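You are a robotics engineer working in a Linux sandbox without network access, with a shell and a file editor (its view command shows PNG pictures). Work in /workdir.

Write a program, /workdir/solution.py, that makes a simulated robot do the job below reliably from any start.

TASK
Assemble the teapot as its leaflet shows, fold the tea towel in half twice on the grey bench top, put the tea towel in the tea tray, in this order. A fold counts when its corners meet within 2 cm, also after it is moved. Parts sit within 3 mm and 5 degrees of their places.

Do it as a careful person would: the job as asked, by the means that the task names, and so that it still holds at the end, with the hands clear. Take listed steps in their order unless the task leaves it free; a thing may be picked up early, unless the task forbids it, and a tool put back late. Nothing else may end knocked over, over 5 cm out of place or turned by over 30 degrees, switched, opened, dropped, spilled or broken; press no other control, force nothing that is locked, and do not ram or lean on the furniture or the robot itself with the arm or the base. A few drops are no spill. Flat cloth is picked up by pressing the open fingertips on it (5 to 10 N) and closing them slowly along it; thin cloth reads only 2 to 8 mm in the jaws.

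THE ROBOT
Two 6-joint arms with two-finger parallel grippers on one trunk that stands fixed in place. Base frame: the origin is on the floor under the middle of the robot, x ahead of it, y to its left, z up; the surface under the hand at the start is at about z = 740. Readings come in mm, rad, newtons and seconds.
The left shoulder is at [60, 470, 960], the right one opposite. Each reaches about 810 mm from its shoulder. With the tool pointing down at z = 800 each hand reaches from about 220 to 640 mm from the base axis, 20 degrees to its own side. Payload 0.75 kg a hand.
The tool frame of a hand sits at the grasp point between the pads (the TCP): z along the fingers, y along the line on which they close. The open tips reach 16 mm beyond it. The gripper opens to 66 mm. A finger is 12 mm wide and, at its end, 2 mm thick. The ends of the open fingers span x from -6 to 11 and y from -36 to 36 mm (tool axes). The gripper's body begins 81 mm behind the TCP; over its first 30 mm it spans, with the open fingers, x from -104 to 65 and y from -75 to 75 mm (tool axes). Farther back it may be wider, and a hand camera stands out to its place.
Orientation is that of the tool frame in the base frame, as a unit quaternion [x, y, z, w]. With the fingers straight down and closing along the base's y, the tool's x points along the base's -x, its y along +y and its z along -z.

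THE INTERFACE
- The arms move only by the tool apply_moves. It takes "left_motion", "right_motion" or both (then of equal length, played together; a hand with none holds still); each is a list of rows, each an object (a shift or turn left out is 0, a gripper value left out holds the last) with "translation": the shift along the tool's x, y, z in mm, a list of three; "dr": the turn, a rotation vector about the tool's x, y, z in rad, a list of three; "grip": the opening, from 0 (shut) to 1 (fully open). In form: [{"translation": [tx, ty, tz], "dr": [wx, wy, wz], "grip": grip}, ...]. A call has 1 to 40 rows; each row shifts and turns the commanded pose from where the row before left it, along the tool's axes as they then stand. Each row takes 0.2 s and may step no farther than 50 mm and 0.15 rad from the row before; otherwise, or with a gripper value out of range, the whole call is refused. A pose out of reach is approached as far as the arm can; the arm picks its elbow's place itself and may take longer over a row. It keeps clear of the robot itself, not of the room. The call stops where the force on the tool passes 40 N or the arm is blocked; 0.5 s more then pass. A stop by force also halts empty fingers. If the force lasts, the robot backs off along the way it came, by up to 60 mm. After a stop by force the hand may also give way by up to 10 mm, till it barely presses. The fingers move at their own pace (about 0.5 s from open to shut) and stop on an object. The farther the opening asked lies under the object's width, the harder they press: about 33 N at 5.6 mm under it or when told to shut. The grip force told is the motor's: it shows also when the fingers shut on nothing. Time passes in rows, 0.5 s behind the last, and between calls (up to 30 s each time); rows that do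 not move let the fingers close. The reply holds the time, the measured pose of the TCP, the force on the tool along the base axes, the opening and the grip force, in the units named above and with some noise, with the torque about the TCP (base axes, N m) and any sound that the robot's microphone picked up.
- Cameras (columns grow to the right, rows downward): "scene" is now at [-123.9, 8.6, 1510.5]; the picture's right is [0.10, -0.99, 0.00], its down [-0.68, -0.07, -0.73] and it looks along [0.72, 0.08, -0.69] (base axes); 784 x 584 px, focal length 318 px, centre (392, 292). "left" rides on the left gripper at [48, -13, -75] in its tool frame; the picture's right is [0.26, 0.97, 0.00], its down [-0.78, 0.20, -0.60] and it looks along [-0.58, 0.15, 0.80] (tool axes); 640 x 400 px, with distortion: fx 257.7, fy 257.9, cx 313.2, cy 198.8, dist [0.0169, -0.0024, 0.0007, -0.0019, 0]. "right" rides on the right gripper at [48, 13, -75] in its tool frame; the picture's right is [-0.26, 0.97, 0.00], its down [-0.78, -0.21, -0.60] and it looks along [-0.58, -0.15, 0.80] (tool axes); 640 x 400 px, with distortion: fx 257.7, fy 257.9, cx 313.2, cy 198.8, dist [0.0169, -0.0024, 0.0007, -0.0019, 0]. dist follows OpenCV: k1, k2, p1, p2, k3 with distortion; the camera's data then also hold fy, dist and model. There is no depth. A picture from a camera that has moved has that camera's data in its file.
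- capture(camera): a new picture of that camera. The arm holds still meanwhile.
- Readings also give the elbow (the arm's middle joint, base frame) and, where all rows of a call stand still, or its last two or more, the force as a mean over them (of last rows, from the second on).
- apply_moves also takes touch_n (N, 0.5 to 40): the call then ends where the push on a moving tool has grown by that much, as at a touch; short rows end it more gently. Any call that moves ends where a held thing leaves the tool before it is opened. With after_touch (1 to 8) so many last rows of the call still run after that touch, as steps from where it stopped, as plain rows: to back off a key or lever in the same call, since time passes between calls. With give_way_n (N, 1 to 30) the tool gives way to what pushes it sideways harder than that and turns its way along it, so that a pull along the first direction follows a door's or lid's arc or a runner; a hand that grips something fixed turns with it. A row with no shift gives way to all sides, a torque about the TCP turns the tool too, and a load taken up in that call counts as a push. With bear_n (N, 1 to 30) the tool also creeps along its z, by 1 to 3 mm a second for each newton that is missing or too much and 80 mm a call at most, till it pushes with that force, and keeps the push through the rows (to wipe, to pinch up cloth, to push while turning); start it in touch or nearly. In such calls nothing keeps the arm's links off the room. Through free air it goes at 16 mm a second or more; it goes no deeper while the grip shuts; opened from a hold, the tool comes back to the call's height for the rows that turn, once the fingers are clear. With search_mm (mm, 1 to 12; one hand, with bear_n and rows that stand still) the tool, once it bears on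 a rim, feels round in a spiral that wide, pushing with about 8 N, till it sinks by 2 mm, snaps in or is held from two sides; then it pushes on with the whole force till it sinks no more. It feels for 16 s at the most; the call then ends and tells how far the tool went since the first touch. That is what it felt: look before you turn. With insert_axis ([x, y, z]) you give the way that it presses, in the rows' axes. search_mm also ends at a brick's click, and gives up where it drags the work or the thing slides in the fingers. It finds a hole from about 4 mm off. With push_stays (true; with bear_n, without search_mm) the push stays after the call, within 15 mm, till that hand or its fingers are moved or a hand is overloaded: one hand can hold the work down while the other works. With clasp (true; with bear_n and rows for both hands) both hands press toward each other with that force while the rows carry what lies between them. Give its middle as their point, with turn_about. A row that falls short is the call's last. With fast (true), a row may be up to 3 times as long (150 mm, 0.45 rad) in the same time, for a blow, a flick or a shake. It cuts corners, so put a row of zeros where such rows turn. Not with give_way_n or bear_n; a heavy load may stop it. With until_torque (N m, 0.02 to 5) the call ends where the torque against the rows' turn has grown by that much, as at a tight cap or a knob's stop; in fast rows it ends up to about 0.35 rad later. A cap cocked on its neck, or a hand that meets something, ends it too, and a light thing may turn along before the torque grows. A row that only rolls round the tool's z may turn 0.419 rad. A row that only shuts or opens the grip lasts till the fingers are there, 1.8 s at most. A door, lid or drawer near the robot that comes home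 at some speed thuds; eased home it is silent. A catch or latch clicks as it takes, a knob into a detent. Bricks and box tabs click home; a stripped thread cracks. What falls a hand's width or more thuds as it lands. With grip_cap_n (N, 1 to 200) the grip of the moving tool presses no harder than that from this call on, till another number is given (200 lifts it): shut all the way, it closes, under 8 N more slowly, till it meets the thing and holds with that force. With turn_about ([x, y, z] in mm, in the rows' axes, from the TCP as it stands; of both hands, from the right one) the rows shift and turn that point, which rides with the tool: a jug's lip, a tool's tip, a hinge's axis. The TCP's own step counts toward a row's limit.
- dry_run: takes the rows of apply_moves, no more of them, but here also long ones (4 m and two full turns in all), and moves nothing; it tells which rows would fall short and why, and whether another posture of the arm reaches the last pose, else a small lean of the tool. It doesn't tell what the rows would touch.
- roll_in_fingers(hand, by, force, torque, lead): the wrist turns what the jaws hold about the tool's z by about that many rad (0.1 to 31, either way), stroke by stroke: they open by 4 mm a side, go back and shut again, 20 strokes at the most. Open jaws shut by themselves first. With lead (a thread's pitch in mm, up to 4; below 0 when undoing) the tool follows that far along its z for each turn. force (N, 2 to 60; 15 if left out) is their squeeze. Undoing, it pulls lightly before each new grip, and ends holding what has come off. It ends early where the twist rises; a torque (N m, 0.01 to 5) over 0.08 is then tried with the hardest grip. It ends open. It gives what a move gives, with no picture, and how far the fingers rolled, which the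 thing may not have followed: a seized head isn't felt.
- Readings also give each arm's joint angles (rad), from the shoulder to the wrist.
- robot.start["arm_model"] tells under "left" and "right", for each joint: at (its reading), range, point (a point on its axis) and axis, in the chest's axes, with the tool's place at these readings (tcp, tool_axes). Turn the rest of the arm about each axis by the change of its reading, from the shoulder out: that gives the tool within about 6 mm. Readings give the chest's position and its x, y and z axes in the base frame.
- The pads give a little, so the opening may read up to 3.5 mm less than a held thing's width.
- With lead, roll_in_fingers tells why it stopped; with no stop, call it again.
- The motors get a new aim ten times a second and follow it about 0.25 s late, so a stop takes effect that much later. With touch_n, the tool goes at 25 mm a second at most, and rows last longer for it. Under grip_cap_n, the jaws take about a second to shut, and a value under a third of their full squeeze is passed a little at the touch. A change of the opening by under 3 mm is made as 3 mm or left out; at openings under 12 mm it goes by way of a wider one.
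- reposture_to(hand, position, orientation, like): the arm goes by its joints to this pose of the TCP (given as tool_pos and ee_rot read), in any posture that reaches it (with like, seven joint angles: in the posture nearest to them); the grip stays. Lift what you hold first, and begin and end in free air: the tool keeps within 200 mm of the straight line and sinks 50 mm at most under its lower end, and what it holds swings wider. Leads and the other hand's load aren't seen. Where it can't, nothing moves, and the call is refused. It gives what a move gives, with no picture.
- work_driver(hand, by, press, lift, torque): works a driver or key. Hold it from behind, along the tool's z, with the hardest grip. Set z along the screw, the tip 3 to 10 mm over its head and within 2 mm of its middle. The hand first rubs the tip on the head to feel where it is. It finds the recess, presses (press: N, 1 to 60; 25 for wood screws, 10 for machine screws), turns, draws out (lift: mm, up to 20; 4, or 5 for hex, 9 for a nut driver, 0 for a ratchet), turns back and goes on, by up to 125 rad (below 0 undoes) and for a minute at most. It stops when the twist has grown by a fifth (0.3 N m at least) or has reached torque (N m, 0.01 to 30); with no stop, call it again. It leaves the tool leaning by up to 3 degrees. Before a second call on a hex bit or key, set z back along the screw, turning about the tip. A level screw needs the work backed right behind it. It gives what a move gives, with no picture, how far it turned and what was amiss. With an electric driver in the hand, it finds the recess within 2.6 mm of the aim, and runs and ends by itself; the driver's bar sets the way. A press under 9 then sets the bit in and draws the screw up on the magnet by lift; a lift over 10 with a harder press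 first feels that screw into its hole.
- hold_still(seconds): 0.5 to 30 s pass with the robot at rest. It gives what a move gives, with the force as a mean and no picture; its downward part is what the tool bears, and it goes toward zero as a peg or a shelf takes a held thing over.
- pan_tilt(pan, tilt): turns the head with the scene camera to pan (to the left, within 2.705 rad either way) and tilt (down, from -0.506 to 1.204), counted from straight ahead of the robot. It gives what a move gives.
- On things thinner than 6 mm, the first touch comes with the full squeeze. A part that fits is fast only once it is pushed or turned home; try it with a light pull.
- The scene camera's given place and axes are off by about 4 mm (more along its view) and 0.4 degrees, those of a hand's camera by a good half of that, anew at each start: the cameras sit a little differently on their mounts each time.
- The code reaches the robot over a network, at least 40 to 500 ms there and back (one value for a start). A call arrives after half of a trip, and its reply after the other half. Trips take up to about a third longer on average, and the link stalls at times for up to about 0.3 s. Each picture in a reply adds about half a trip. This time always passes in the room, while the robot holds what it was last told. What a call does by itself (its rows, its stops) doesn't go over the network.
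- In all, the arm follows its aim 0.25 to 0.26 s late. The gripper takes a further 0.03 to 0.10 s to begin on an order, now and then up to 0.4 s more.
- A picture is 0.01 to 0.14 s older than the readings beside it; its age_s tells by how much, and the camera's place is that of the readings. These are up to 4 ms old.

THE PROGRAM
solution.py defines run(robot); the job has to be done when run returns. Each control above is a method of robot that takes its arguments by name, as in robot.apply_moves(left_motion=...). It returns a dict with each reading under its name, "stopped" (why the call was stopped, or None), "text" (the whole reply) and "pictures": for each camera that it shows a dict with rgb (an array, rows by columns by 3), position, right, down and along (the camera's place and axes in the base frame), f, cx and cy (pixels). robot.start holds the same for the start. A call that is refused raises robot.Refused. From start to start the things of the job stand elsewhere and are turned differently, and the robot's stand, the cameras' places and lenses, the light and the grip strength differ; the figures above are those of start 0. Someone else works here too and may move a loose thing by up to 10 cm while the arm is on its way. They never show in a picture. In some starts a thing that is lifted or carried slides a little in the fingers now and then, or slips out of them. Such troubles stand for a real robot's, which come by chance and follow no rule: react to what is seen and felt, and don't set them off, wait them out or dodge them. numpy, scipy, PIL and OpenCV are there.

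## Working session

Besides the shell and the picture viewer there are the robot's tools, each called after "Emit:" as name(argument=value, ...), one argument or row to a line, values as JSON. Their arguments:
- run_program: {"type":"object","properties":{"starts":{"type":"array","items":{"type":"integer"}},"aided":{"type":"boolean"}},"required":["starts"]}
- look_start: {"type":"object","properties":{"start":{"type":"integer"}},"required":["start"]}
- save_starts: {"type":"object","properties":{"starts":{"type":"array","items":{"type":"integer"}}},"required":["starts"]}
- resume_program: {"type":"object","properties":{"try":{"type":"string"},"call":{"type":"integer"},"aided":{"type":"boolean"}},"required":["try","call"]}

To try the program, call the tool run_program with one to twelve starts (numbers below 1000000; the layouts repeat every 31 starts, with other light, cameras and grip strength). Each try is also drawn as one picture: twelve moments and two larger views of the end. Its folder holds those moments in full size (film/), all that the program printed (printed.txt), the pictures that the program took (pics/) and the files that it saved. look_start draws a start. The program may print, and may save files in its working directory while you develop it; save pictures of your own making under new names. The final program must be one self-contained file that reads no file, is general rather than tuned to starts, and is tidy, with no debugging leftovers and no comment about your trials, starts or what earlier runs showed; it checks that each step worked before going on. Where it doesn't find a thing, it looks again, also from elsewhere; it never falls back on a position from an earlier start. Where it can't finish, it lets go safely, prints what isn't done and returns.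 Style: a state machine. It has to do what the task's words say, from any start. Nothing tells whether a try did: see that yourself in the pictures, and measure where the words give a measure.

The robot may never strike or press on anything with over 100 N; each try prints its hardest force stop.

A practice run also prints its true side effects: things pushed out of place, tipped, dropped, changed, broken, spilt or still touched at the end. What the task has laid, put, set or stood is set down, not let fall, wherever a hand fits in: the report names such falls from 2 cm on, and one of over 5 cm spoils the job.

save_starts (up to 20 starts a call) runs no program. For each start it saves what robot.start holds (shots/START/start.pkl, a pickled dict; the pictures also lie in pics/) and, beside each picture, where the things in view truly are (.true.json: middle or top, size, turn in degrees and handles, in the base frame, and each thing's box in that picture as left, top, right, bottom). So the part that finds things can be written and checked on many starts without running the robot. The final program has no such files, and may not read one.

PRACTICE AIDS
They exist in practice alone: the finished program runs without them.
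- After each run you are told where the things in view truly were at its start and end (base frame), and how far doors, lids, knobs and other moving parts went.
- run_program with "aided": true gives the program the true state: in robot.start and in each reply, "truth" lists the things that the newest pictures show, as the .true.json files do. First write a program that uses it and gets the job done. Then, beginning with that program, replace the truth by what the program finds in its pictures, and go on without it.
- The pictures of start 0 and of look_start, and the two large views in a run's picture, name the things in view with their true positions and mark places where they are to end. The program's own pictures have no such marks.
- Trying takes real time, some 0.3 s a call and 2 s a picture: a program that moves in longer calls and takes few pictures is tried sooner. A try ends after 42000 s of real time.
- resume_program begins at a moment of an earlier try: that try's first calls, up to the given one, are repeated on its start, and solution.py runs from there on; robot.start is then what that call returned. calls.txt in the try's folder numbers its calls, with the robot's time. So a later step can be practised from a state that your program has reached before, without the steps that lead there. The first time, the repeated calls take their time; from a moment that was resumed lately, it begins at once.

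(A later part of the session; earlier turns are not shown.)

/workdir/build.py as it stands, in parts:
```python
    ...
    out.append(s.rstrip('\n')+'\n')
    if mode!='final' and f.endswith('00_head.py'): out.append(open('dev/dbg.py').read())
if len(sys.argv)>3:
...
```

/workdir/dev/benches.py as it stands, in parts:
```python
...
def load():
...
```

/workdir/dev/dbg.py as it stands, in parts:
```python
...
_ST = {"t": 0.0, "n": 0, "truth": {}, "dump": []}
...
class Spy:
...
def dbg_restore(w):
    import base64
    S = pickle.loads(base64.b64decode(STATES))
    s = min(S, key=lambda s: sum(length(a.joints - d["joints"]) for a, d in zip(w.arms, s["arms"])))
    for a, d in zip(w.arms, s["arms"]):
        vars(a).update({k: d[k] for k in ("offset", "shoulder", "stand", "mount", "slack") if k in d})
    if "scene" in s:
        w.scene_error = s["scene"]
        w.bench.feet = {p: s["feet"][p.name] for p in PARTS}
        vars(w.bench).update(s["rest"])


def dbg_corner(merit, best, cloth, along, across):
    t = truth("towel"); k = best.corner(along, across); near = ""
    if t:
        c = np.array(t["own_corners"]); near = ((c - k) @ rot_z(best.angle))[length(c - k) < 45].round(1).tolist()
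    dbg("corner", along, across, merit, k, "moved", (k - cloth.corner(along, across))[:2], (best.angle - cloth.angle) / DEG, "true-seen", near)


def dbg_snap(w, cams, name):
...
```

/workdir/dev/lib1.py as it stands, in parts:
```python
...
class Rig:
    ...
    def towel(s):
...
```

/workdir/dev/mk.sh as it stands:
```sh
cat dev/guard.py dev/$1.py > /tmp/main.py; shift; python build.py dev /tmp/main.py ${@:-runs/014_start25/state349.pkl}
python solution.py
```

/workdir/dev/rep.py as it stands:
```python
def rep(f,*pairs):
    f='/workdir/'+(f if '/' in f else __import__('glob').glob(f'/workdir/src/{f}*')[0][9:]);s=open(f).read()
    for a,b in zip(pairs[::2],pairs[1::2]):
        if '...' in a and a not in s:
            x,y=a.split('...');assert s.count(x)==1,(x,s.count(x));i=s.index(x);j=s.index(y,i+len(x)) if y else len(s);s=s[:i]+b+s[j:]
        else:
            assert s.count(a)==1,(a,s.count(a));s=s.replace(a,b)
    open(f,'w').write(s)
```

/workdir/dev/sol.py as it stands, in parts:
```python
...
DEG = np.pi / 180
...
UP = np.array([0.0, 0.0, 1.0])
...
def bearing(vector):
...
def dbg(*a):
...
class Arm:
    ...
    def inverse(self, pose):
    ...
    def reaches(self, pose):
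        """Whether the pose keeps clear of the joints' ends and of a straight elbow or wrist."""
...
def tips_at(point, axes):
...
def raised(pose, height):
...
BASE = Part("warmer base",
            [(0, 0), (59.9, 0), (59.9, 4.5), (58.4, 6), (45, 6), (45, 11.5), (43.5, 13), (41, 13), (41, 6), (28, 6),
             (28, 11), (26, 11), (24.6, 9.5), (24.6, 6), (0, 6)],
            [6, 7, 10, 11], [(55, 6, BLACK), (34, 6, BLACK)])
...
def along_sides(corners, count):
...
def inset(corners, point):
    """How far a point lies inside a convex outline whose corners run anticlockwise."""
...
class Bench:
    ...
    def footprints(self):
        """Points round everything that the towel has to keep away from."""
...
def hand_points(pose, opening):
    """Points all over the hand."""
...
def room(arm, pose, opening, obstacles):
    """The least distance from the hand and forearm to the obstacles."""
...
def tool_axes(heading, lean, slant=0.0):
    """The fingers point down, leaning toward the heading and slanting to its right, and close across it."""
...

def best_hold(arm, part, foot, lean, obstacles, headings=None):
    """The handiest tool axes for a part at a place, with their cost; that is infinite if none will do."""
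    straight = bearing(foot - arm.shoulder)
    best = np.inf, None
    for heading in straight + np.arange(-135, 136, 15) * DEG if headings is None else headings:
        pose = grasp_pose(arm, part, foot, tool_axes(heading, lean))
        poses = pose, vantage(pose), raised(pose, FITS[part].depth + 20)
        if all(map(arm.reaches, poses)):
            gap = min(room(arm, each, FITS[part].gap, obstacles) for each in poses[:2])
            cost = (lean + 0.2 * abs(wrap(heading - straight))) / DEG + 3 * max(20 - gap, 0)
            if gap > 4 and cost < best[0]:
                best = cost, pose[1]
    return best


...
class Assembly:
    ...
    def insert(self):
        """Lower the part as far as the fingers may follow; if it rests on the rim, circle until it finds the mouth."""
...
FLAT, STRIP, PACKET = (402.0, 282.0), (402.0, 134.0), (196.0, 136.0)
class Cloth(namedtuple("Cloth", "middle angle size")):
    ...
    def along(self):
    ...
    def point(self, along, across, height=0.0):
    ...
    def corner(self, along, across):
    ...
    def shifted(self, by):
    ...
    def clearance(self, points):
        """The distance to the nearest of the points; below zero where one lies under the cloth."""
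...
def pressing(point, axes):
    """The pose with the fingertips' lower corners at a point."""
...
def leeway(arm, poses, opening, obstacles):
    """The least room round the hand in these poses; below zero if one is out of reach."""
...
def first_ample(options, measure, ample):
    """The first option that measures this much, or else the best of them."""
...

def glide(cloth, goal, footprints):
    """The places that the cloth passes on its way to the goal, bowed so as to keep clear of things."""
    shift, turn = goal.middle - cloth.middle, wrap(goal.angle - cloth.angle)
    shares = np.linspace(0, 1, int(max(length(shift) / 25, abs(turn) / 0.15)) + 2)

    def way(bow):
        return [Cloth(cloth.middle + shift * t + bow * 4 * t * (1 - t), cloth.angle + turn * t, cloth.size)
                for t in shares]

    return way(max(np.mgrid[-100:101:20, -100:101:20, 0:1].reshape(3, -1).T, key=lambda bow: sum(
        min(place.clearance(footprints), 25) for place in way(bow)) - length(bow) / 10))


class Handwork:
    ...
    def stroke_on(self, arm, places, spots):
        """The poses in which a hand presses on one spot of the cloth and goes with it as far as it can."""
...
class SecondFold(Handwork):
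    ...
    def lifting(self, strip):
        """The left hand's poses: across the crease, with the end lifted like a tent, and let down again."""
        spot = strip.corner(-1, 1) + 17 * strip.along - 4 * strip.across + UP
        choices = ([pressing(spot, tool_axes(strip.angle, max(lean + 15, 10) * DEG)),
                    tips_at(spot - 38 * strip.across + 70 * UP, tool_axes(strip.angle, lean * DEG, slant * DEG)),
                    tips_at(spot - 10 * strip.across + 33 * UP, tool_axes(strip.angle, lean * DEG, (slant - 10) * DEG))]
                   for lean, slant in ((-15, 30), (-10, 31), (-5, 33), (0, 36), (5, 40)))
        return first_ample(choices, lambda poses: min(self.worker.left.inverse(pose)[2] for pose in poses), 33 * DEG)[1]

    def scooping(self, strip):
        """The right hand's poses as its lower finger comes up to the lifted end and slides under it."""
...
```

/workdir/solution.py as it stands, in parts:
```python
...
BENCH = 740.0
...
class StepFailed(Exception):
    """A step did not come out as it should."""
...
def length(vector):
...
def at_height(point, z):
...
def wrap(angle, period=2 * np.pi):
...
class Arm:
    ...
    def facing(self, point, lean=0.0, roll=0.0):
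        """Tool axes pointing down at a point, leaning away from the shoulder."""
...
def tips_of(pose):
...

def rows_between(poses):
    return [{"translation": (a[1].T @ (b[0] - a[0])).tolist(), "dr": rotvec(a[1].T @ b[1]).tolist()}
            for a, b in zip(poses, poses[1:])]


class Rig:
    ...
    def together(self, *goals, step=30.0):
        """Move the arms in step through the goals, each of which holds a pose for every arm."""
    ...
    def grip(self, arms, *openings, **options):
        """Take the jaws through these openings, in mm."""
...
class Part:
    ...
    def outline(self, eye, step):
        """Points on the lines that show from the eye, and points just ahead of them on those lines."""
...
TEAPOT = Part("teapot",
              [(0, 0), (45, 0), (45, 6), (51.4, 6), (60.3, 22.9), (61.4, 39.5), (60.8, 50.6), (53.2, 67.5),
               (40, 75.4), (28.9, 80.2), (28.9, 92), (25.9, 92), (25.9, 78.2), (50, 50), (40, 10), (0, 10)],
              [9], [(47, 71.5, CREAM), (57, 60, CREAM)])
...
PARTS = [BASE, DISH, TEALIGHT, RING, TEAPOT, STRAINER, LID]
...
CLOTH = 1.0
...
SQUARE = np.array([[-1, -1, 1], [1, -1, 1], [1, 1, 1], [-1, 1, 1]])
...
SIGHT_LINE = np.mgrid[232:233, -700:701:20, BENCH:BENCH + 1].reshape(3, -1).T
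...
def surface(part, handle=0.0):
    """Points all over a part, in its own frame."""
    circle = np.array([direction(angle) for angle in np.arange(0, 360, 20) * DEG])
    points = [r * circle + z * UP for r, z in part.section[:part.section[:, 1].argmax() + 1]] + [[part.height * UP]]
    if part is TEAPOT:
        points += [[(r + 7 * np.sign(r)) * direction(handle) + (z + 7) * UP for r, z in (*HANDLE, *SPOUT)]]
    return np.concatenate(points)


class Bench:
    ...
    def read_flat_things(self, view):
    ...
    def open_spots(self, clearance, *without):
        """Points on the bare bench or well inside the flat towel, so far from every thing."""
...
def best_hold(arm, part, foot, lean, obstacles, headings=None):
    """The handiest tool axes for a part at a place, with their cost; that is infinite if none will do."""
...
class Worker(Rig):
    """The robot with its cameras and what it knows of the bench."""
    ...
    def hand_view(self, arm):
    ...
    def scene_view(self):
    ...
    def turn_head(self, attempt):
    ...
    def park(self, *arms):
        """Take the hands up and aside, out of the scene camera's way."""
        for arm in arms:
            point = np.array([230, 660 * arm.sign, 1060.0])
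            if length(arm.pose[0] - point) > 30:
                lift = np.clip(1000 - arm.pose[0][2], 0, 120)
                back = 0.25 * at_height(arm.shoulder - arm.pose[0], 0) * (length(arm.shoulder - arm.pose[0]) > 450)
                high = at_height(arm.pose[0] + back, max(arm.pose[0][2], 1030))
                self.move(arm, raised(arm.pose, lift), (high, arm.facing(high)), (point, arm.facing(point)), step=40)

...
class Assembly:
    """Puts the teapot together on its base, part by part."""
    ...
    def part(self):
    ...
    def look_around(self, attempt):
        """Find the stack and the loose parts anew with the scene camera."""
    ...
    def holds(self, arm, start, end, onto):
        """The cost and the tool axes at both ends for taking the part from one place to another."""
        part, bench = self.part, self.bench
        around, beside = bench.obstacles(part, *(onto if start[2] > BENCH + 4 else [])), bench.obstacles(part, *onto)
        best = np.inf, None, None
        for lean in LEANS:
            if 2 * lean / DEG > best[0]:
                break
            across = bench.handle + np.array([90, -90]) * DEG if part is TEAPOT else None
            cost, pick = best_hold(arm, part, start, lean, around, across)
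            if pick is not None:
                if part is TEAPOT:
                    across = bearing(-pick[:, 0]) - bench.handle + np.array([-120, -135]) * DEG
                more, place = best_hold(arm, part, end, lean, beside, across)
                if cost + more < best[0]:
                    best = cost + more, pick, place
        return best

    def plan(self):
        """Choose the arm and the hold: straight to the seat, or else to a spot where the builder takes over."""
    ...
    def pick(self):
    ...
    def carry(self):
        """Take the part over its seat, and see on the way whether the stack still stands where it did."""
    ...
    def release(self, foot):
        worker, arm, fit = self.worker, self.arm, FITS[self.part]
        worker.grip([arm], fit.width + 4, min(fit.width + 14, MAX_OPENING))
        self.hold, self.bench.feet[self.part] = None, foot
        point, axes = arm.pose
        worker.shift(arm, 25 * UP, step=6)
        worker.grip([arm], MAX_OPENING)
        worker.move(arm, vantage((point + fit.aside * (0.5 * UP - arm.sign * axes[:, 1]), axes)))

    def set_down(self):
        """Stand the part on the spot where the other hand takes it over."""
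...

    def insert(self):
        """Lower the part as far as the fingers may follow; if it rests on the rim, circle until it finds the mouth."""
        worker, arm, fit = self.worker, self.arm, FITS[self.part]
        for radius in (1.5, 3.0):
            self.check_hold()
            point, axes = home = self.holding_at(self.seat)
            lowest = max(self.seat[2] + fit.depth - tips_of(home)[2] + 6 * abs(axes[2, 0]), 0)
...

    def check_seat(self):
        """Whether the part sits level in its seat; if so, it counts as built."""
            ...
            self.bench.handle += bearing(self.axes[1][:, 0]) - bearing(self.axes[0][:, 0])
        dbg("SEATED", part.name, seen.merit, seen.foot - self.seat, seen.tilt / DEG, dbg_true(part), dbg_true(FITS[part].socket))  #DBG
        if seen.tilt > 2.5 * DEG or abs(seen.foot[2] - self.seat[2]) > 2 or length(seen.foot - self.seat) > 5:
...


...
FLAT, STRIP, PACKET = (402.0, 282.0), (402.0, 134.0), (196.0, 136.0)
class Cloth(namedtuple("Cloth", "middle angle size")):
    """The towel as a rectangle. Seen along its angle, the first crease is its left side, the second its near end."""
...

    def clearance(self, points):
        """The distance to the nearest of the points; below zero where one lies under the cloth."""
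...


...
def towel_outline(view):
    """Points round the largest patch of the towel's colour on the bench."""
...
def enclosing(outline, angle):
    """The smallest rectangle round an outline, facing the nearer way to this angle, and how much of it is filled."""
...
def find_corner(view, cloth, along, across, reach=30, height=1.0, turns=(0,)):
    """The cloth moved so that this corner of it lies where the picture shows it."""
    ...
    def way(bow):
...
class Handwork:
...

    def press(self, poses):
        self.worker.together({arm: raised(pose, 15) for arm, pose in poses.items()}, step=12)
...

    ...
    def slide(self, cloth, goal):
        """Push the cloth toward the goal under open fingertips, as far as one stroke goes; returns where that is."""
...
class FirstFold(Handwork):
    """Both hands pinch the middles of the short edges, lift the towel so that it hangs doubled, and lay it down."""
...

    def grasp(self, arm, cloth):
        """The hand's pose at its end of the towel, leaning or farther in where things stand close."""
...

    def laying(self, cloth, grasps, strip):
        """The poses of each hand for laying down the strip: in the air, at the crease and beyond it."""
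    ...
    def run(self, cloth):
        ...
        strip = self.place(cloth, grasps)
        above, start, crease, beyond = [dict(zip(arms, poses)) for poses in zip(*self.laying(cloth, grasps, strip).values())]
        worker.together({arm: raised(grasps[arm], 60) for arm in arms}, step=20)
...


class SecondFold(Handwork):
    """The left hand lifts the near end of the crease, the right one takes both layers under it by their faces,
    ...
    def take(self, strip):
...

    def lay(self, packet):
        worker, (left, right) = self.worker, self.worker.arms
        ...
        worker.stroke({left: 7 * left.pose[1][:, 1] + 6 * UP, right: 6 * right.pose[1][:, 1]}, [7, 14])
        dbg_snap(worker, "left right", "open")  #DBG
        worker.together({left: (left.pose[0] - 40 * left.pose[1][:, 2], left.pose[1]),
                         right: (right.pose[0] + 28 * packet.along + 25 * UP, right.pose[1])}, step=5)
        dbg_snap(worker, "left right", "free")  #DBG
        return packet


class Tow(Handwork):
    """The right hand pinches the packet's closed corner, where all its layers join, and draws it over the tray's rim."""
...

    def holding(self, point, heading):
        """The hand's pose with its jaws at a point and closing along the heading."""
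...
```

```bash
cd /workdir && python - <<'E'
import sys;sys.path.insert(0,'dev')
from rep import rep
rep('82','    def stroke_on(self, arm, places, spots):...        dbg("slide"','''    def strokes_of(self, arm, places, spots):
        """The ways in which a hand can press on a spot of the cloth and go along with it, longest first."""
        obstacles, halfway = self.bench.obstacles(), places[len(places) // 2]

        def poses(spot, turn):
            lean = 0
            for place in places:
                heading = bearing(halfway.point(spot, 0) - arm.shoulder) + turn * DEG + place.angle - halfway.angle
                for lean in range(lean, 46, 5):
                    pose = pressing(place.point(spot, 0), tool_axes(heading, lean * DEG))
                    if arm.reaches(raised(pose, 50)) and leeway(arm, [pose], self.SPREAD, obstacles) > 15:
                        yield pose
                        break
                else:
                    return

        turns = sorted(range(-105, 106, 15), key=abs)
        return sorted((list(poses(spot, turn)) for spot in spots for turn in turns), key=len, reverse=True)

    def strokes(self, cloth, goal):
        """Each hand's poses for sliding the cloth. The strip would kink under one hand, the open towel is pulled."""
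        left, right = arms = self.worker.arms
        places = glide(cloth, goal, self.bench.footprints())

        def apart(pair):
            return room(left, pair[0], self.SPREAD, hand_points(pair[1], self.SPREAD)) > 15

        if cloth.size == STRIP:
            pairs = product(self.strokes_of(left, places, (-150, -120))[:20], self.strokes_of(right, places, (110, 85, 60))[:6])
            both = first_ample((list(takewhile(apart, zip(*pair))) for pair in pairs), len, len(places))[1]
            strokes = dict(zip(arms, zip(*both)))
        else:
            lead = np.sign((goal.middle - cloth.middle) @ cloth.along)
            spots = (130 * lead, 90 * lead, 50 * lead) if cloth.size == FLAT else (0, -30, 30)
            options = [(arm, self.strokes_of(arm, places, spots)[0]) for arm in (right, left)]
            strokes = dict([max(options, key=lambda option: len(option[1]))])
''','def glide(','''def easiest(arm, choices):
    """The first of these sets of poses that leaves the elbow well bent, or else the one that bends it most."""
    return first_ample(choices, lambda poses: min(arm.inverse(pose)[2] for pose in poses), 38 * DEG)[1]


def glide(''')
rep('85','        return first_ample(choices, lambda poses: min(self.worker.left.inverse(pose)[2] for pose in poses), 33 * DEG)[1]','        return easiest(self.worker.left, choices)',
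'        axes = tool_axes(strip.angle + np.pi / 2, 20 * DEG, 40 * DEG)...    def places','''        def poses(lean):
            axes = tool_axes(strip.angle + np.pi / 2, lean * DEG, 40 * DEG)
            spot = strip.corner(-1, -1) + 35 * strip.across - self.GAP / 2 * axes[:, 1]
            return [tips_at(spot + ahead * strip.along + height * UP, axes)
                    for ahead, height in ((-26, 45), (-22, 13), (-12, 4.5), (20, 3.5))]

        return easiest(self.worker.right, map(poses, (20, 25, 30)))

    def holding(self, packet, behind, height, slant):
        """Both hands' poses with the held corners so far behind and above those that they are to meet."""
        left, right = self.worker.arms
        spot = packet.corner(1, -1) - (self.BITE + behind) * packet.along + self.OVERHANG * packet.across + height * UP
        lefts = ([tips_at(spot + self.SPAN * packet.across + 8 * UP, tool_axes(packet.angle, lean * DEG, 36 * DEG))]
                 for lean in range(-5, 31, 5))
        rights = ([tips_at(spot, tool_axes(packet.angle + np.pi / 2, lean * DEG, slant * DEG))] for lean in (20, 25, 30))
        return {left: easiest(left, lefts)[0], right: easiest(right, rights)[0]}

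''',
'            for aside in (0, -20, -40, -60, -80):...        pairs.sort','''            strip = packet._replace(size=STRIP)
            strip = strip.shifted(strip.along * (near - strip.corner(-1, -1)[0]) / strip.along[0])
            free = min(strip.clearance(footprints), packet.clearance(footprints), 30)
            pairs.append((abs(angle + 33) / 5 + abs(y) / 20 + abs(x - 400) / 20 - near / 5 - free, strip, packet))
''',
'            return min(leeway(left, self.lifting(strip)...        gap, (_','''            lefts = self.lifting(strip.shifted((0, -12))) + [end[left] for end in ends]
            rights = self.scooping(strip.shifted((0, 15))) + [end[right] for end in ends]
            return min(leeway(left, lefts, self.GAP, obstacles), leeway(right, rights, self.GAP, obstacles))

''')
E
python build.py lib; python dev/plan_t.py | tr -s ' ' | sed 's/.*FP//;s/strip place.*fold place/FP/;s/slide//g;s/left/L/g;s/right/R/g' | tr -d "()'," | cut -c1-260 | egrep '^(0|1|4|5|9|11|21|25|28) |NO|THE'
```

```text
0 [15 -15 15 0] 31 FP 20 [560. -0.] [410. 70.] -25 0 33 61  [L 9 R 9] 11 [560. -0.] -25 25  [L 18] 18 [410. 45.] 114 39 2.6s
1 [15 -15 15 0] 73 FP 22 [558. -65.] [410. 20.] -30 -0 32 56  [L 12 R 12] 12 [558. -65.] -30 26  [R 18] 18 [355. 22.] 110 28 1.9s
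4 [15 -15 15 0] 41 FP 20 [ 560. -159.] [370. -70.] -25 0 28 23  [L 11 R 11] 11 [ 560. -159.] -25 27  [R 17] 17 [ 348. -202.] 112 17 3.1s
5  [R 2] 2 [404. 1.] -88 6 [15 -15 15 0] 6 FP 30 [ 547. -122.] [390. 10.] -40 0 32 39  [L 12 R 12] 12 [ 547. -122.] -40 28  [R 19] 19 [348. -58.] 114 15 2.6s
9 [15 -15 15 0] 55 FP 29 [ 547. -142.] [390. -10.] -40 0 33 39  [L 8 R 8] 8 [ 547. -142.] -40 33  [R 19] 19 [ 382. -168.] 109 36 1.5s
11 [15 -15 15 10] 34 FP 19 [562. 10.] [370. 80.] -20 0 22 25  [L 7 R 7] 13 [562. 10.] -20 22  [L 17] 17 [355. 109.] 113 23 3.2s
21 [15 -15 15 0] 20 FP 16 [558. -25.] [410. 60.] -30 -0 36 60  [L 11 R 11] 11 [558. -25.] -30 32  [L 20] 20 [368. 22.] -231 22 1.6s
25 [15 -15 15 0] 50 FP 21 [558. -97.] [390. 0.] -30 -0 33 40  [L 12 R 12] 12 [558. -97.] -30 25  [R 17] 17 [389. -8.] 105 39 1.9s
28  [R 2] 2 [396. 112.] -91 16 [15 -25 15 0] 16 FP 25 [553. -60.] [410. 40.] -35 -0 31 35  [L 13 R 13] 13 [553. -60.] -35 0  [L 20] 20 [364. 38.] -236 21 1.7s
```

```bash
cd /workdir && cat > /tmp/a.py <<'E'
import sys;sys.path.insert(0,'dev')
from benches import *
for s,b in enumerate(load()):
    c=b.towel*[1,1,0]
    base=-inset(c,b.feet[BASE]*[1,1,0])-60
    tray=min(-inset(c,p*[1,1,0]) for p in np.concatenate([along_sides(b.tray,30),b.tray]))
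    if min(base,tray)<14: print(s,round(base),round(tray),b.towel[:,2],'near',b.towel[[0,3],0],b.edge)
print([ (s,b.towel[[0,3],0].min(),b.edge) for s,b in enumerate(load()) if b.towel[[0,3],0].min()<240])
E
python /tmp/a.py | sed 's/np.float64//g'
```

```text
3 78 2 [741. 741. 741. 743.] near [241. 276.] 180.0
5 18 0 [753. 741. 741. 743.] near [271. 257.] 230.0
6 6 57 [741. 741. 741. 744.] near [209. 231.] 180.0
7 24 5 [741. 741. 741. 744.] near [335. 291.] 230.0
12 41 9 [742. 741. 741. 744.] near [286. 295.] 230.0
15 37 6 [742. 741. 741. 744.] near [236. 245.] 180.0
16 66 11 [741. 741. 741. 743.] near [244. 250.] 180.0
19 34 5 [742. 741. 741. 744.] near [286. 295.] 230.0
20 13 25 [742. 741. 741. 743.] near [284. 236.] 230.0
22 9 67 [741. 741. 741. 744.] near [222. 217.] 180.0
27 68 -7 [748. 760. 741. 743.] near [300. 309.] 230.0
28 38 -4 [741. 741. 741. 744.] near [251. 260.] 180.0
[(1, (236.0), 180.0), (2, (237.0), 230.0), (4, (182.0), 180.0), (6, (209.0), 180.0), (8, (184.0), 180.0), (10, (221.0), 180.0), (11, (236.0), 180.0), (15, (236.0), 180.0), (18, (204.0), 180.0), (20, (236.0), 230.0), (22, (217.0), 180.0), (23, (211.0), 180.0), (26, (218.0), 180.0), (29, (225.0), 180.0), (30, (214.0), 180.0)]
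```

```bash
cd /workdir && python - <<'E'
import sys;sys.path.insert(0,'dev')
from rep import rep
rep('70','        for arm in arms:\n            point = np.array([230...    def survey_pictures','''        ways = {}
        for arm in arms:
            point = np.array([230, 660 * arm.sign, 1060.0])
            if length(arm.pose[0] - point) > 30:
                lift = np.clip(1000 - arm.pose[0][2], 0, 120)
                back = 0.25 * at_height(arm.shoulder - arm.pose[0], 0) * (length(arm.shoulder - arm.pose[0]) > 450)
                high = at_height(arm.pose[0] + back, max(arm.pose[0][2], 1030))
                ways[arm] = raised(arm.pose, lift), (high, arm.facing(high)), (point, arm.facing(point))
        if ways:
            self.together(*in_step(ways), step=40)

''')
rep('10','def rows_between','''def in_step(ways):
    """Each arm's poses, regrouped as goals that hold one pose for every arm."""
    return [dict(zip(ways, poses)) for poses in zip(*ways.values())]


def rows_between''')
rep('82','        paths = [[raised(pose, arm.pose[0][2]...        dbg("slid"','''        worker.together(*in_step({arm: [raised(pose, arm.pose[0][2] - poses[0][0][2]) for pose in poses[1:]]
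                                  for arm, poses in strokes.items()}), step=10)
''','    def press(self, poses):','''    def look_at_towel(self, angle):
        """The towel as the scene camera shows it, with the hands out of the way."""
        self.worker.park(*self.worker.arms)
        view = self.worker.scene_view()
        self.bench.read_flat_things(view)
        dbg_snap(self.worker, "scene", "see")  #DBG
        return recognise(towel_outline(view), angle)

    def press(self, poses):''')
rep('80','def enclosing(outline, angle):...def find_corner','''def recognise(outline, angle):
    """The towel in the shape that its outline has, facing the nearer way to this angle."""
    points = outline[:, :2].astype(np.float32)
    middle, sides, turn = cv2.minAreaRect(points)
    turn = (turn + 90 * (sides[0] < sides[1])) * DEG
    filled = cv2.contourArea(points) / (np.prod(sides) + 1)
    dbg("SEE", np.array(middle), turn / DEG, np.array(sides), filled)  #DBG
    for size in (FLAT, STRIP, PACKET):
        cloth = Cloth(at_height(middle, BENCH + CLOTH), angle + wrap(turn - angle, np.pi), size)
        excess = np.sort(sides)[::-1] - size
        if size == FLAT and points[:, 0].min() < SIGHT_LINE[0, 0]:
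            hidden = np.clip(6 - excess[1], 0, 60)
            cloth, excess = cloth.shifted(-hidden / 2 * cloth.across), excess + [0, hidden]
        if filled > 0.8 and excess.min() > -25 and excess.max() < 45:
            return cloth
    raise StepFailed("the tea towel does not lie smooth")


''','    def clearance(self, points):','''    def is_near(self, other, distance, angle):
        return length(self.middle - other.middle) < distance and abs(wrap(self.angle - other.angle)) < angle

    def clearance(self, points):''')
rep('85','    def grasp(self, arm, cloth):','''    def free_place(self, cloth):
        """Where the open towel should lie: where it is, unless it touches the tray or the teapot."""
        footprints = self.bench.footprints()[len(SIGHT_LINE):]
        if cloth.clearance(footprints) > 3:
            return cloth
        return max((cloth.shifted(by) for by in product(range(-20, 41, 10), range(-50, 51, 5))),
                   key=lambda place: min(place.clearance(footprints), 22) - length(place.middle - cloth.middle) / 10)

    def grasp(self, arm, cloth):''',
'[dict(zip(arms, poses)) for poses in zip(*self.laying(cloth, grasps, strip).values())]','in_step(self.laying(cloth, grasps, strip))',
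'        worker.together(self.holding(packet, 175, 170, -15)...        dbg_snap(worker, "left right", "down")','''        for way in (((175, 175, -15), (70, 100, -5)), ((28, 55, -15), (10, 26, -20)), ((0, 12, -25),)):
            worker.together(*(self.holding(packet, *point) for point in way), step=10)
            packet = self.follow_far_end(packet)
            dbg_snap(worker, "right", "near")  #DBG
        worker.together(self.holding(packet, -2, 9, -25), step=5)
''',
'    def lay(self, packet):','''    def follow_far_end(self, packet):
        """The packet moved to where its far corner now lies, if the right hand's camera shows that."""
        try:
            view = self.worker.hand_view(self.worker.right)
            return find_corner(view, packet, 1, -1, 45, turns=np.arange(-12, 13, 2) * DEG)
        except StepFailed:
            return packet

    def lay(self, packet):''',
'        dbg_snap(worker, "left right", "open")  #DBG\n','',
'        dbg_snap(worker, "left right", "free")  #DBG\n','''        dbg_snap(worker, "right", "free")  #DBG
        worker.together({arm: (arm.pose[0] + [0, 50 * arm.sign, 40], arm.pose[1]) for arm in worker.arms})
''')
rep('75','        self.hold, self.bench.feet[self.part] = None, foot\n','''        self.hold, self.bench.feet[self.part] = None, foot
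        if self.part is TEAPOT:
            self.bench.handle += bearing(self.axes[1][:, 0]) - bearing(self.axes[0][:, 0])
''','''        if part is TEAPOT:
            self.bench.handle += bearing(self.axes[1][:, 0]) - bearing(self.axes[0][:, 0])
        dbg("SEATED"''','        dbg("SEATED"',
'np.array([-120, -135]) * DEG','np.array([-120, -135]) * DEG',
'    def insert(self):','''    def put_back(self):
        """Stand the held part on the free spot that is nearest to where it came from."""
        bench, lean = self.bench, np.arccos(min(-self.axes[0][2, 2], 1))
        spots = sorted(bench.open_spots(self.part.radius + 40, self.part), key=lambda spot: length(spot - bench.feet[self.part]))
        for spot in spots:
            axes = best_hold(self.arm, self.part, spot, lean, bench.obstacles(self.part), [bearing(-self.axes[0][:, 0])])[1]
            if axes is not None:
                self.goal, self.axes[1] = spot, axes
                return self.set_down()
        raise StepFailed(f"there is no spot to put the {self.part.name} down")

    def insert(self):''')
E
cat > src/90_job.py <<'E'
# ---------------------------------------------------------------- the job

class Job:
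    """The state machine. Each state does one step, checks it and returns the next state."""

    TRIES = 6

    def __init__(self, robot):
        self.worker = worker = Worker(robot)
        self.assembly = Assembly(worker)
        self.first_fold, self.second_fold, self.tow = FirstFold(worker), SecondFold(worker), Tow(worker)
        self.towel = self.goal = None
        self.to_do = ["assemble the teapot", "fold the tea towel", "fold it again", "put it in the tea tray"]
        self.failures = self.slides = 0
        self.on_failure = self.survey

    def run(self):
        state = self.survey
        while state:
            dbg("STATE", state.__name__); dbg_job(self, state)  #DBG
            try:
                state = state()
            except (StepFailed, self.worker.robot.Refused) as failure:
                print(f"{state.__name__}: {failure}")
                dbg("FAILED", failure)  #DBG
                self.failures += 1
                state = None if state == self.give_up else self.on_failure if self.failures < self.TRIES else self.give_up
        print("Not done: " + "; ".join(self.to_do) if self.to_do else "All done.")

    def reached(self, steps_left):
        """Note that the job has got this far."""
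        if steps_left < len(self.to_do):
            del self.to_do[:len(self.to_do) - steps_left]
            self.failures = self.slides = 0

    def survey(self):
        self.worker.survey(self.failures % 3)
        self.failures, self.on_failure = 0, self.look_for_parts
        return self.pick_part

    def look_for_parts(self):
        if self.assembly.holding():
            self.assembly.put_back()
        self.assembly.hold = None
        self.assembly.look_around(self.failures - 1)
        return self.pick_part

    def pick_part(self):
        self.assembly.plan()
        self.assembly.pick()
        return self.seat_part if self.assembly.goal is None else self.hand_over

    def hand_over(self):
        self.assembly.set_down()
        return self.pick_part

    def seat_part(self):
        self.assembly.carry()
        self.assembly.insert()
        return self.check_part

    def check_part(self):
        if not self.assembly.check_seat():
            self.failures += 1
            return self.pick_part if self.failures < self.TRIES else self.give_up
        self.failures = 0
        if len(self.assembly.built) < len(PARTS):
            return self.pick_part
        self.reached(3)
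        self.on_failure = self.let_go_of_towel
        return self.look_at_towel

    def look_at_towel(self):
        """See what shape the towel is in and where it lies, and choose the step that follows from that."""
        self.towel = towel = self.tow.look_at_towel(self.towel.angle if self.towel else -np.pi / 2)
        if towel.size == FLAT:
            self.goal, near, step = self.first_fold.free_place(towel), 8, self.fold_once
        elif towel.size == STRIP:
            self.reached(2)
            self.goal, near, step = self.second_fold.places()[0], 18, self.fold_again
        elif self.tow.is_home(towel):
            return self.reached(0)
        else:
            self.reached(1)
            self.goal, near, step = self.tow.place(), 25, self.put_in_tray
        return step if towel.is_near(self.goal, near, near / 2 * DEG) or self.slides >= 3 else self.slide_towel

    def slide_towel(self):
        self.slides += 1
        self.towel = self.tow.slide(self.towel, self.goal)
        return self.look_at_towel

    def fold_once(self):
        self.towel = self.first_fold.run(self.towel)
        return self.look_at_towel

    def fold_again(self):
        self.second_fold.take(self.towel)
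        self.towel = self.second_fold.lay(self.second_fold.places()[1])
        return self.look_at_towel

    def put_in_tray(self):
        self.towel = self.tow.run(self.towel)
        return self.look_at_towel

    def let_go_of_towel(self):
        self.tow.let_go()
        self.worker.turn_head(self.failures - 1)
        return self.look_at_towel

    def give_up(self):
        if self.assembly.holding():
            self.assembly.put_back()
        if self.towel:
            self.tow.let_go()
        self.worker.park(*self.worker.arms)


def run(robot):
    return dbg_run(robot)  #DBG
    Job(robot).run()
E
python - <<'E'
import sys;sys.path.insert(0,'dev')
from rep import rep
rep('85','    def holding(self, point, heading):','''    def is_home(self, packet):
        dbg("home", [inset(self.bench.tray, packet.corner(*corner)) for corner in SQUARE[:, :2]])  #DBG
        return inset(self.bench.tray, packet.middle) > 30  #DBG
        return min(inset(self.bench.tray, packet.corner(*corner)) for corner in SQUARE[:, :2]) > 5

    def holding(self, point, heading):''')
rep('82','    def strokes_of','''    def let_go(self):
        """Lower any cloth that the hands hold, open them and lift them clear."""
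        worker = self.worker
        holders = [arm for arm in worker.arms if 0.8 < arm.opening < 10]
        if holders:
            worker.together({arm: raised(arm.pose, min(BENCH + 25 - tips_of(arm.pose)[2], 0)) for arm in holders}, step=12)
        worker.grip(worker.arms, 15, 30, 44)
        worker.together({arm: (arm.pose[0] + [0, 20 * arm.sign, 60], arm.pose[1]) for arm in worker.arms}, step=12)

    def strokes_of''')
rep('dev/dbg.py','def dbg_corner','''def dbg_job(j, state):
    w = j.worker; b = w.bench
    if state.__name__ in ("survey", "check_part", "hand_over", "seat_part"): return
    s = dict(arms=[dict(vars(a)) for a in w.arms], scene=w.scene_error, feet={p.name: f for p, f in b.feet.items()}, rest={k: v for k, v in vars(b).items() if k != "feet"},
             state=state.__name__, built=len(j.assembly.built), towel=j.towel and tuple(j.towel), goal=j.goal and tuple(j.goal), to_do=j.to_do, t=_ST["t"])
    pickle.dump(s, open(f"state{_ST['n']}.pkl", "wb"))


def dbg_run(robot):
    j = Job(Spy(robot))
    if robot.start["t"] > 5:
        s = dbg_restore(j.worker); j.assembly.built = PARTS[:s.get("built", 7)]; j.to_do = s.get("to_do", j.to_do[1:])
        j.towel, j.goal = [s.get(k) and Cloth(*s[k]) for k in ("towel", "goal")]
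        j.on_failure = j.let_go_of_towel if len(j.assembly.built) == 7 else j.look_for_parts
        j.survey = getattr(j, globals().get("BEGIN") or s.get("state", "look_at_towel"))
    if globals().get("END"):
        r = j.reached
        def reached(n):
            r(n)
            if n <= END: raise KeyboardInterrupt
        j.reached = reached
    try:
        j.run()
    except KeyboardInterrupt:
        pass


def dbg_corner''','''        vars(w.bench).update(s["rest"])
''','''        vars(w.bench).update(s["rest"])
    return s
''','for a, d in zip(w.arms, s["arms"])))','for a, d in zip(w.arms, s["arms"])) + abs(s.get("t", _ST["t"]) - _ST["t"]) / 100)')
open('dev/mk.sh','w').write('''# mk.sh "python settings" [states]
(cat dev/guard.py; echo "$1") > /tmp/main.py; shift; python build.py dev /tmp/main.py "$@"
python solution.py
''')
E
sh dev/mk.sh ""; grep -n "across = " src/75*; python - <<'E'
import pickle,glob,numpy as np
for f in sorted(glob.glob('/workdir/runs/014_*/state*.pkl')):
    s=pickle.load(open(f,'rb'));print(f[-25:],np.degrees(s['rest']['handle']).round())
E
```

```text
68:            across = bench.handle + np.array([90, -90]) * DEG if part is TEAPOT else None
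72:                    across = bearing(-pick[:, 0]) - bench.handle + np.array([-120, -135]) * DEG
/014_start11/state109.pkl 76.0
/014_start11/state302.pkl 240.0
/014_start19/state317.pkl 240.0
s/014_start19/state92.pkl 266.0
/014_start25/state349.pkl 270.0
s/014_start25/state96.pkl 276.0
/014_start27/state323.pkl 600.0
s/014_start27/state95.pkl 276.0
s/014_start3/state327.pkl 240.0
ns/014_start3/state93.pkl 250.0
s/014_start4/state324.pkl 240.0
ns/014_start4/state95.pkl 260.0
```

```bash
cd /workdir && python - <<'E'
import sys;sys.path.insert(0,'dev')
from rep import rep
rep('60','obstacles, headings=None):','obstacles, headings=None, favourite=None):','    straight = bearing(foot - arm.shoulder)\n','    straight = bearing(foot - arm.shoulder) if favourite is None else favourite\n')
rep('75','                if part is TEAPOT:\n                    across = bearing...                if cost + more','''                # With handle and spout in line with the robot, the teapot leaves most room beside it.
                favourite = -arm.sign * 90 * DEG if part is TEAPOT else None
                more, place = best_hold(arm, part, end, lean, beside, favourite=favourite)
''')
E
sh dev/mk.sh ""
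```

```text
(no output)
```

Emit:
run_program(
  starts=[31,35,36,37,42,58,40,44],
  aided=true,
)

```text
start 31: the program ran to its end; ended at 779 s after 361 calls; force stops 0; side effects: none; picture: runs/050_start31/film.png
truly, at the start (base frame, mm): teapot warmer base middle [519.0, 439.0, 746.0], turned -9.0 degrees; candle dish middle [668.0, -109.0, 746.0], turned -111.0 degrees; tealight middle [694.0, -316.0, 748.0], turned 129.0 degrees; warmer ring middle [609.0, 590.0, 762.0], turned -161.0 degrees; enamel teapot middle [327.0, 484.0, 786.0], turned -103.0 degrees; tea strainer middle [490.0, 689.0, 773.0], turned -99.0 degrees; teapot lid middle [632.0, 94.0, 756.0], turned 110.0 degrees; tea towel middle [435.0, 151.0, 741.0], its own corners [[286.0, -54.0, 742.0], [568.0, -56.0, 741.0], [577.0, 347.0, 741.0], [295.0, 349.0, 744.0]], 100% lying open; grey bench top top [600.0, 150.0, 740.0], turned -90.0 degrees; tray top [435.0, -213.0, 746.0], turned -91.0 degrees; tea tray middle [435.0, -213.0, 749.0], turned -91.0 degrees
truly, at the end (base frame, mm): teapot warmer base middle [519.0, 439.0, 746.0], turned -9.0 degrees; candle dish middle [668.0, -109.0, 746.0], turned -111.0 degrees; tealight middle [694.0, -316.0, 748.0], turned 129.0 degrees; warmer ring middle [609.0, 590.0, 762.0], turned -161.0 degrees; enamel teapot middle [327.0, 484.0, 786.0], turned -103.0 degrees; tea strainer middle [490.0, 689.0, 773.0], turned -99.0 degrees; teapot lid middle [632.0, 94.0, 756.0], turned 110.0 degrees; tea towel middle [437.0, 151.0, 741.0], its own corners [[288.0, -53.0, 742.0], [568.0, -57.0, 741.0], [579.0, 346.0, 741.0], [298.0, 349.0, 744.0]], 100% lying open; grey bench top top [600.0, 150.0, 740.0], turned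 -90.0 degrees; tray top [435.0, -213.0, 746.0], turned -91.0 degrees
survey: the fingers found nothing to press on
survey: the fingers found nothing to press on
survey: not found: strainer
survey: the fingers found nothing to press on
survey: the fingers found nothing to press on
survey: not found: strainer
Not done: assemble the teapot; fold the tea towel; fold it again; put it in the tea tray

start 35: the program ran to its end; ended at 1065 s after 444 calls; force stops 0; side effects: none; picture: runs/050_start35/film.png
truly, at the start (base frame, mm): teapot warmer base middle [432.0, 190.0, 746.0], turned -89.0 degrees; candle dish middle [567.0, -164.0, 746.0], turned 29.0 degrees; tealight middle [715.0, -225.0, 748.0], turned 146.0 degrees; warmer ring middle [574.0, 328.0, 762.0], turned -117.0 degrees; enamel teapot middle [272.0, 297.0, 786.0], turned -99.0 degrees; tea strainer middle [425.0, 456.0, 773.0], turned 54.0 degrees; teapot lid middle [606.0, -516.0, 756.0], turned 13.0 degrees; tea towel middle [353.0, -102.0, 741.0], its own corners [[182.0, -288.0, 741.0], [462.0, -322.0, 741.0], [516.0, 77.0, 741.0], [237.0, 110.0, 744.0]], 100% lying open; grey bench top top [550.0, -100.0, 740.0], turned -90.0 degrees; tray top [334.0, -459.0, 746.0], turned -93.0 degrees; tea tray middle [334.0, -459.0, 749.0], turned -93.0 degrees
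truly, at the end (base frame, mm): teapot warmer base middle [432.0, 190.0, 746.0], turned -89.0 degrees; warmer ring middle [431.0, 191.0, 768.0], turned -142.0 degrees; enamel teapot middle [432.0, 191.0, 831.0], turned -177.0 degrees; tea strainer middle [433.0, 191.0, 855.0], turned 24.0 degrees; teapot lid middle [433.0, 192.0, 897.0], turned 111.0 degrees; tea towel middle [350.0, -450.0, 750.0], its own corners [[271.0, -354.0, 765.0], [277.0, -355.0, 763.0], [278.0, -382.0, 755.0], [270.0, -377.0, 755.0]], 29% lying open; grey bench top top [550.0, -100.0, 740.0], turned -90.0 degrees; tray top [334.0, -459.0, 746.0], turned -93.0 degrees; tea tray middle [334.0, -459.0, 749.0], turned -93.0 degrees; notched panel middle [460.0, 925.0, 865.0], turned -90.0 degrees; bulb holder middle [260.0, 940.0, 752.0], turned -90.0 degrees; notched panel middle [460.0, 975.0, 865.0], turned -90.0 degrees
pick_part: the warmer ring is not where it was
All done.

start 36: the program ran to its end; ended at 1157 s after 507 calls; force stops 0; side effects: none; picture: runs/050_start36/film.png
truly, at the start (base frame, mm): teapot warmer base middle [507.0, 274.0, 746.0], turned -96.0 degrees; candle dish middle [695.0, -496.0, 746.0], turned 96.0 degrees; tealight middle [613.0, -166.0, 748.0], turned 168.0 degrees; warmer ring middle [595.0, 458.0, 762.0], turned -136.0 degrees; enamel teapot middle [345.0, 362.0, 786.0], turned -90.0 degrees; tea strainer middle [468.0, 505.0, 773.0], turned -9.0 degrees; teapot lid middle [573.0, -337.0, 756.0], turned -87.0 degrees; tea towel middle [407.0, -5.0, 741.0], its own corners [[271.0, -213.0, 753.0], [550.0, -204.0, 741.0], [538.0, 197.0, 741.0], [257.0, 185.0, 743.0]], 100% lying open; grey bench top top [600.0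, 0.0, 740.0], turned -90.0 degrees; tray top [373.0, -316.0, 746.0], turned -91.0 degrees; teapot leaflet middle [761.0, 112.0, 873.0], turned -87.0 degrees
truly, at the end (base frame, mm): teapot warmer base middle [508.0, 274.0, 746.0], turned -96.0 degrees; warmer ring middle [507.0, 275.0, 768.0], turned -165.0 degrees; enamel teapot middle [508.0, 275.0, 831.0], turned 179.0 degrees; tea strainer middle [508.0, 275.0, 855.0], turned -36.0 degrees; teapot lid middle [508.0, 276.0, 897.0], turned -8.0 degrees; tea towel middle [392.0, -310.0, 750.0], its own corners [[312.0, -230.0, 749.0], [317.0, -232.0, 747.0], [311.0, -224.0, 757.0], [314.0, -222.0, 757.0]], 27% lying open; grey bench top top [600.0, 0.0, 740.0], turned -90.0 degrees; tray top [373.0, -316.0, 746.0], turned -91.0 degrees
seat_part: stopped in row 12 (left hand): the held thing left the tool; the commanded pose is now the measured one
All done.

start 37: the program ran to its end; ended at 914 s after 456 calls; force stops 0; side effects: none; picture: runs/050_start37/film.png
truly, at the start (base frame, mm): teapot warmer base middle [426.0, 329.0, 746.0], turned -95.0 degrees; candle dish middle [567.0, 147.0, 746.0], turned -4.0 degrees; tealight middle [711.0, -345.0, 748.0], turned -1.0 degrees; warmer ring middle [479.0, 557.0, 762.0], turned 120.0 degrees; enamel teapot middle [267.0, 407.0, 786.0], turned -97.0 degrees; tea strainer middle [553.0, 311.0, 773.0], turned 21.0 degrees; teapot lid middle [692.0, -156.0, 756.0], turned 58.0 degrees; tea towel middle [364.0, 69.0, 741.0], its own corners [[209.0, -131.0, 741.0], [490.0, -142.0, 741.0], [512.0, 260.0, 741.0], [231.0, 271.0, 744.0]], 100% lying open; grey bench top top [550.0, 50.0, 740.0], turned -90.0 degrees; tray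 top [354.0, -297.0, 746.0], turned -93.0 degrees; teapot leaflet middle [756.0, 219.0, 873.0], turned -95.0 degrees
truly, at the end (base frame, mm): teapot warmer base middle [426.0, 329.0, 746.0], turned -95.0 degrees; warmer ring middle [426.0, 329.0, 768.0], turned 81.0 degrees; enamel teapot middle [426.0, 328.0, 831.0], turned 179.0 degrees; tea strainer middle [426.0, 328.0, 855.0], turned 18.0 degrees; teapot lid middle [427.0, 327.0, 897.0], turned -177.0 degrees; tea towel middle [368.0, -283.0, 751.0], its own corners [[292.0, -200.0, 763.0], [300.0, -201.0, 760.0], [305.0, -197.0, 767.0], [296.0, -192.0, 772.0]], 27% lying open; grey bench top top [550.0, 50.0, 740.0], turned -90.0 degrees; tray top [354.0, -297.0, 746.0], turned -93.0 degrees
pick_part: the teapot is not in the fingers
All done.

start 42: the program ran to its end; ended at 1121 s after 532 calls; force stops 0; side effects: none; picture: runs/050_start42/film.png
truly, at the start (base frame, mm): teapot warmer base middle [525.0, 490.0, 746.0], turned -65.0 degrees; candle dish middle [544.0, -56.0, 746.0], turned -173.0 degrees; tealight middle [623.0, 127.0, 748.0], turned 75.0 degrees; warmer ring middle [615.0, 712.0, 762.0], turned 11.0 degrees; enamel teapot middle [253.0, 528.0, 786.0], turned 76.0 degrees; tea strainer middle [481.0, 635.0, 773.0], turned 27.0 degrees; teapot lid middle [471.0, -335.0, 756.0], turned -98.0 degrees; tea towel middle [385.0, 201.0, 741.0], its own corners [[236.0, -4.0, 742.0], [518.0, -6.0, 741.0], [527.0, 397.0, 741.0], [245.0, 399.0, 744.0]], 100% lying open; grey bench top top [550.0, 200.0, 740.0], turned -90.0 degrees; tray top [335.0, -148.0, 746.0], turned -92.0 degrees; tea tray middle [335.0, -148.0, 749.0], turned -92.0 degrees;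 teapot leaflet middle [779.0, 401.0, 873.0], turned -81.0 degrees
truly, at the end (base frame, mm): teapot warmer base middle [525.0, 490.0, 746.0], turned -65.0 degrees; warmer ring middle [525.0, 490.0, 768.0], turned -53.0 degrees; enamel teapot middle [524.0, 489.0, 831.0], turned 0.0 degrees; teapot lid middle [524.0, 490.0, 897.0], turned -7.0 degrees; tea towel middle [437.0, 157.0, 743.0], its own corners [[564.0, -22.0, 743.0], [560.0, -15.0, 741.0], [243.0, 230.0, 741.0], [242.0, 220.0, 745.0]], 53% lying open; grey bench top top [550.0, 200.0, 740.0], turned -90.0 degrees; tea tray middle [335.0, -148.0, 749.0], turned -92.0 degrees
survey: a hand's camera saw too few parts to calibrate its arm
pick_part: the candle dish is not where it was
fold_again: a corner of the tea towel is not where it was
fold_again: a corner of the tea towel is not where it was
fold_again: a corner of the tea towel is not where it was
fold_again: a corner of the tea towel is not where it was
fold_again: a corner of the tea towel is not where it was
fold_again: a corner of the tea towel is not where it was
Not done: fold it again; put it in the tea tray

start 58: the program ran to its end; ended at 1249 s after 532 calls; force stops 0; side effects: none; picture: runs/050_start58/film.png
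truly, at the start (base frame, mm): teapot warmer base middle [485.0, 259.0, 746.0], turned -88.0 degrees; candle dish middle [695.0, -423.0, 746.0], turned -178.0 degrees; tealight middle [621.0, -415.0, 748.0], turned 20.0 degrees; warmer ring middle [618.0, 305.0, 762.0], turned 88.0 degrees; enamel teapot middle [316.0, 340.0, 786.0], turned -85.0 degrees; tea strainer middle [460.0, 461.0, 773.0], turned 160.0 degrees; teapot lid middle [722.0, -278.0, 756.0], turned -74.0 degrees; tea towel middle [448.0, -65.0, 741.0], its own corners [[300.0, -268.0, 748.0], [579.0, -265.0, 760.0], [590.0, 130.0, 741.0], [309.0, 132.0, 743.0]], 100% lying open; grey bench top top [600.0, -50.0, 740.0], turned -90.0 degrees; tray top [420.0, -364.0, 746.0], turned -88.0 degrees
truly, at the end (base frame, mm): teapot warmer base middle [485.0, 258.0, 746.0], turned -88.0 degrees; warmer ring middle [484.0, 259.0, 768.0], turned 65.0 degrees; enamel teapot middle [484.0, 260.0, 831.0], turned -179.0 degrees; tea strainer middle [483.0, 261.0, 855.0], turned 136.0 degrees; teapot lid middle [483.0, 260.0, 897.0], turned -6.0 degrees; tea towel middle [424.0, -359.0, 750.0], its own corners [[327.0, -304.0, 748.0], [333.0, -305.0, 747.0], [331.0, -284.0, 751.0], [327.0, -278.0, 747.0]], 29% lying open; grey bench top top [600.0, -50.0, 740.0], turned -90.0 degrees; tray top [420.0, -364.0, 746.0], turned -88.0 degrees
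pick_part: stopped in row 4 (left hand): the held thing left the tool; the commanded pose is now the measured one
All done.

start 40: the program ran to its end; ended at 957 s after 453 calls; force stops 0; side effects: none; picture: runs/050_start40/film.png
truly, at the start (base frame, mm): teapot warmer base middle [526.0, 275.0, 746.0], turned -172.0 degrees; candle dish middle [643.0, -465.0, 746.0], turned -85.0 degrees; tealight middle [607.0, -210.0, 748.0], turned 31.0 degrees; warmer ring middle [685.0, 412.0, 762.0], turned 33.0 degrees; enamel teapot middle [358.0, 295.0, 786.0], turned -101.0 degrees; tea strainer middle [504.0, 442.0, 773.0], turned -16.0 degrees; teapot lid middle [631.0, -320.0, 756.0], turned 115.0 degrees; tea towel middle [413.0, -59.0, 741.0], its own corners [[260.0, -260.0, 741.0], [541.0, -269.0, 741.0], [559.0, 133.0, 741.0], [278.0, 142.0, 744.0]], 100% lying open; grey bench top top [600.0, -50.0, 740.0], turned -90.0 degrees; tray top [384.0, -427.0, 746.0], turned -96.0 degrees; tea tray middle [384.0, -427.0, 749.0], turned -96.0 degrees
truly, at the end (base frame, mm): teapot warmer base middle [527.0, 275.0, 746.0], turned -172.0 degrees; warmer ring middle [526.0, 275.0, 768.0], turned -43.0 degrees; enamel teapot middle [526.0, 275.0, 831.0], turned 179.0 degrees; tea strainer middle [527.0, 275.0, 855.0], turned -35.0 degrees; teapot lid middle [527.0, 275.0, 897.0], turned -166.0 degrees; tea towel middle [393.0, -424.0, 750.0], its own corners [[317.0, -345.0, 748.0], [322.0, -346.0, 747.0], [321.0, -337.0, 763.0], [311.0, -333.0, 750.0]], 28% lying open; grey bench top top [600.0, -50.0, 740.0], turned -90.0 degrees; tray top [384.0, -427.0, 746.0], turned -96.0 degrees; tea tray middle [384.0, -427.0, 749.0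], turned -96.0 degrees
fold_again: a corner of the tea towel is not where it was
All done.

start 44: the program ran to its end; ended at 893 s after 448 calls; force stops 0; side effects: none; picture: runs/050_start44/film.png
truly, at the start (base frame, mm): teapot warmer base middle [535.0, 355.0, 746.0], turned -75.0 degrees; candle dish middle [581.0, -249.0, 746.0], turned -135.0 degrees; tealight middle [619.0, -162.0, 748.0], turned -42.0 degrees; warmer ring middle [643.0, 562.0, 762.0], turned -27.0 degrees; enamel teapot middle [351.0, 380.0, 786.0], turned -74.0 degrees; tea strainer middle [453.0, 603.0, 773.0], turned 159.0 degrees; teapot lid middle [585.0, -343.0, 756.0], turned 22.0 degrees; tea towel middle [399.0, 53.0, 741.0], its own corners [[265.0, -161.0, 741.0], [545.0, -144.0, 741.0], [527.0, 258.0, 741.0], [246.0, 241.0, 743.0]], 100% lying open; grey bench top top [600.0, 50.0, 740.0], turned -90.0 degrees; tray top [391.0, -301.0, 746.0], turned -93.0 degrees; tea tray middle [391.0, -301.0, 749.0], turned -93.0 degrees
truly, at the end (base frame, mm): teapot warmer base middle [535.0, 355.0, 746.0], turned -75.0 degrees; warmer ring middle [534.0, 355.0, 768.0], turned -64.0 degrees; enamel teapot middle [534.0, 356.0, 831.0], turned -178.0 degrees; tea strainer middle [534.0, 356.0, 855.0], turned 127.0 degrees; teapot lid middle [535.0, 356.0, 897.0], turned 111.0 degrees; tea towel middle [387.0, -285.0, 750.0], its own corners [[295.0, -204.0, 750.0], [300.0, -206.0, 747.0], [319.0, -207.0, 759.0], [302.0, -200.0, 760.0]], 27% lying open; grey bench top top [600.0, 50.0, 740.0], turned -90.0 degrees; tray top [391.0, -301.0, 746.0], turned -93.0 degrees
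All done.
```

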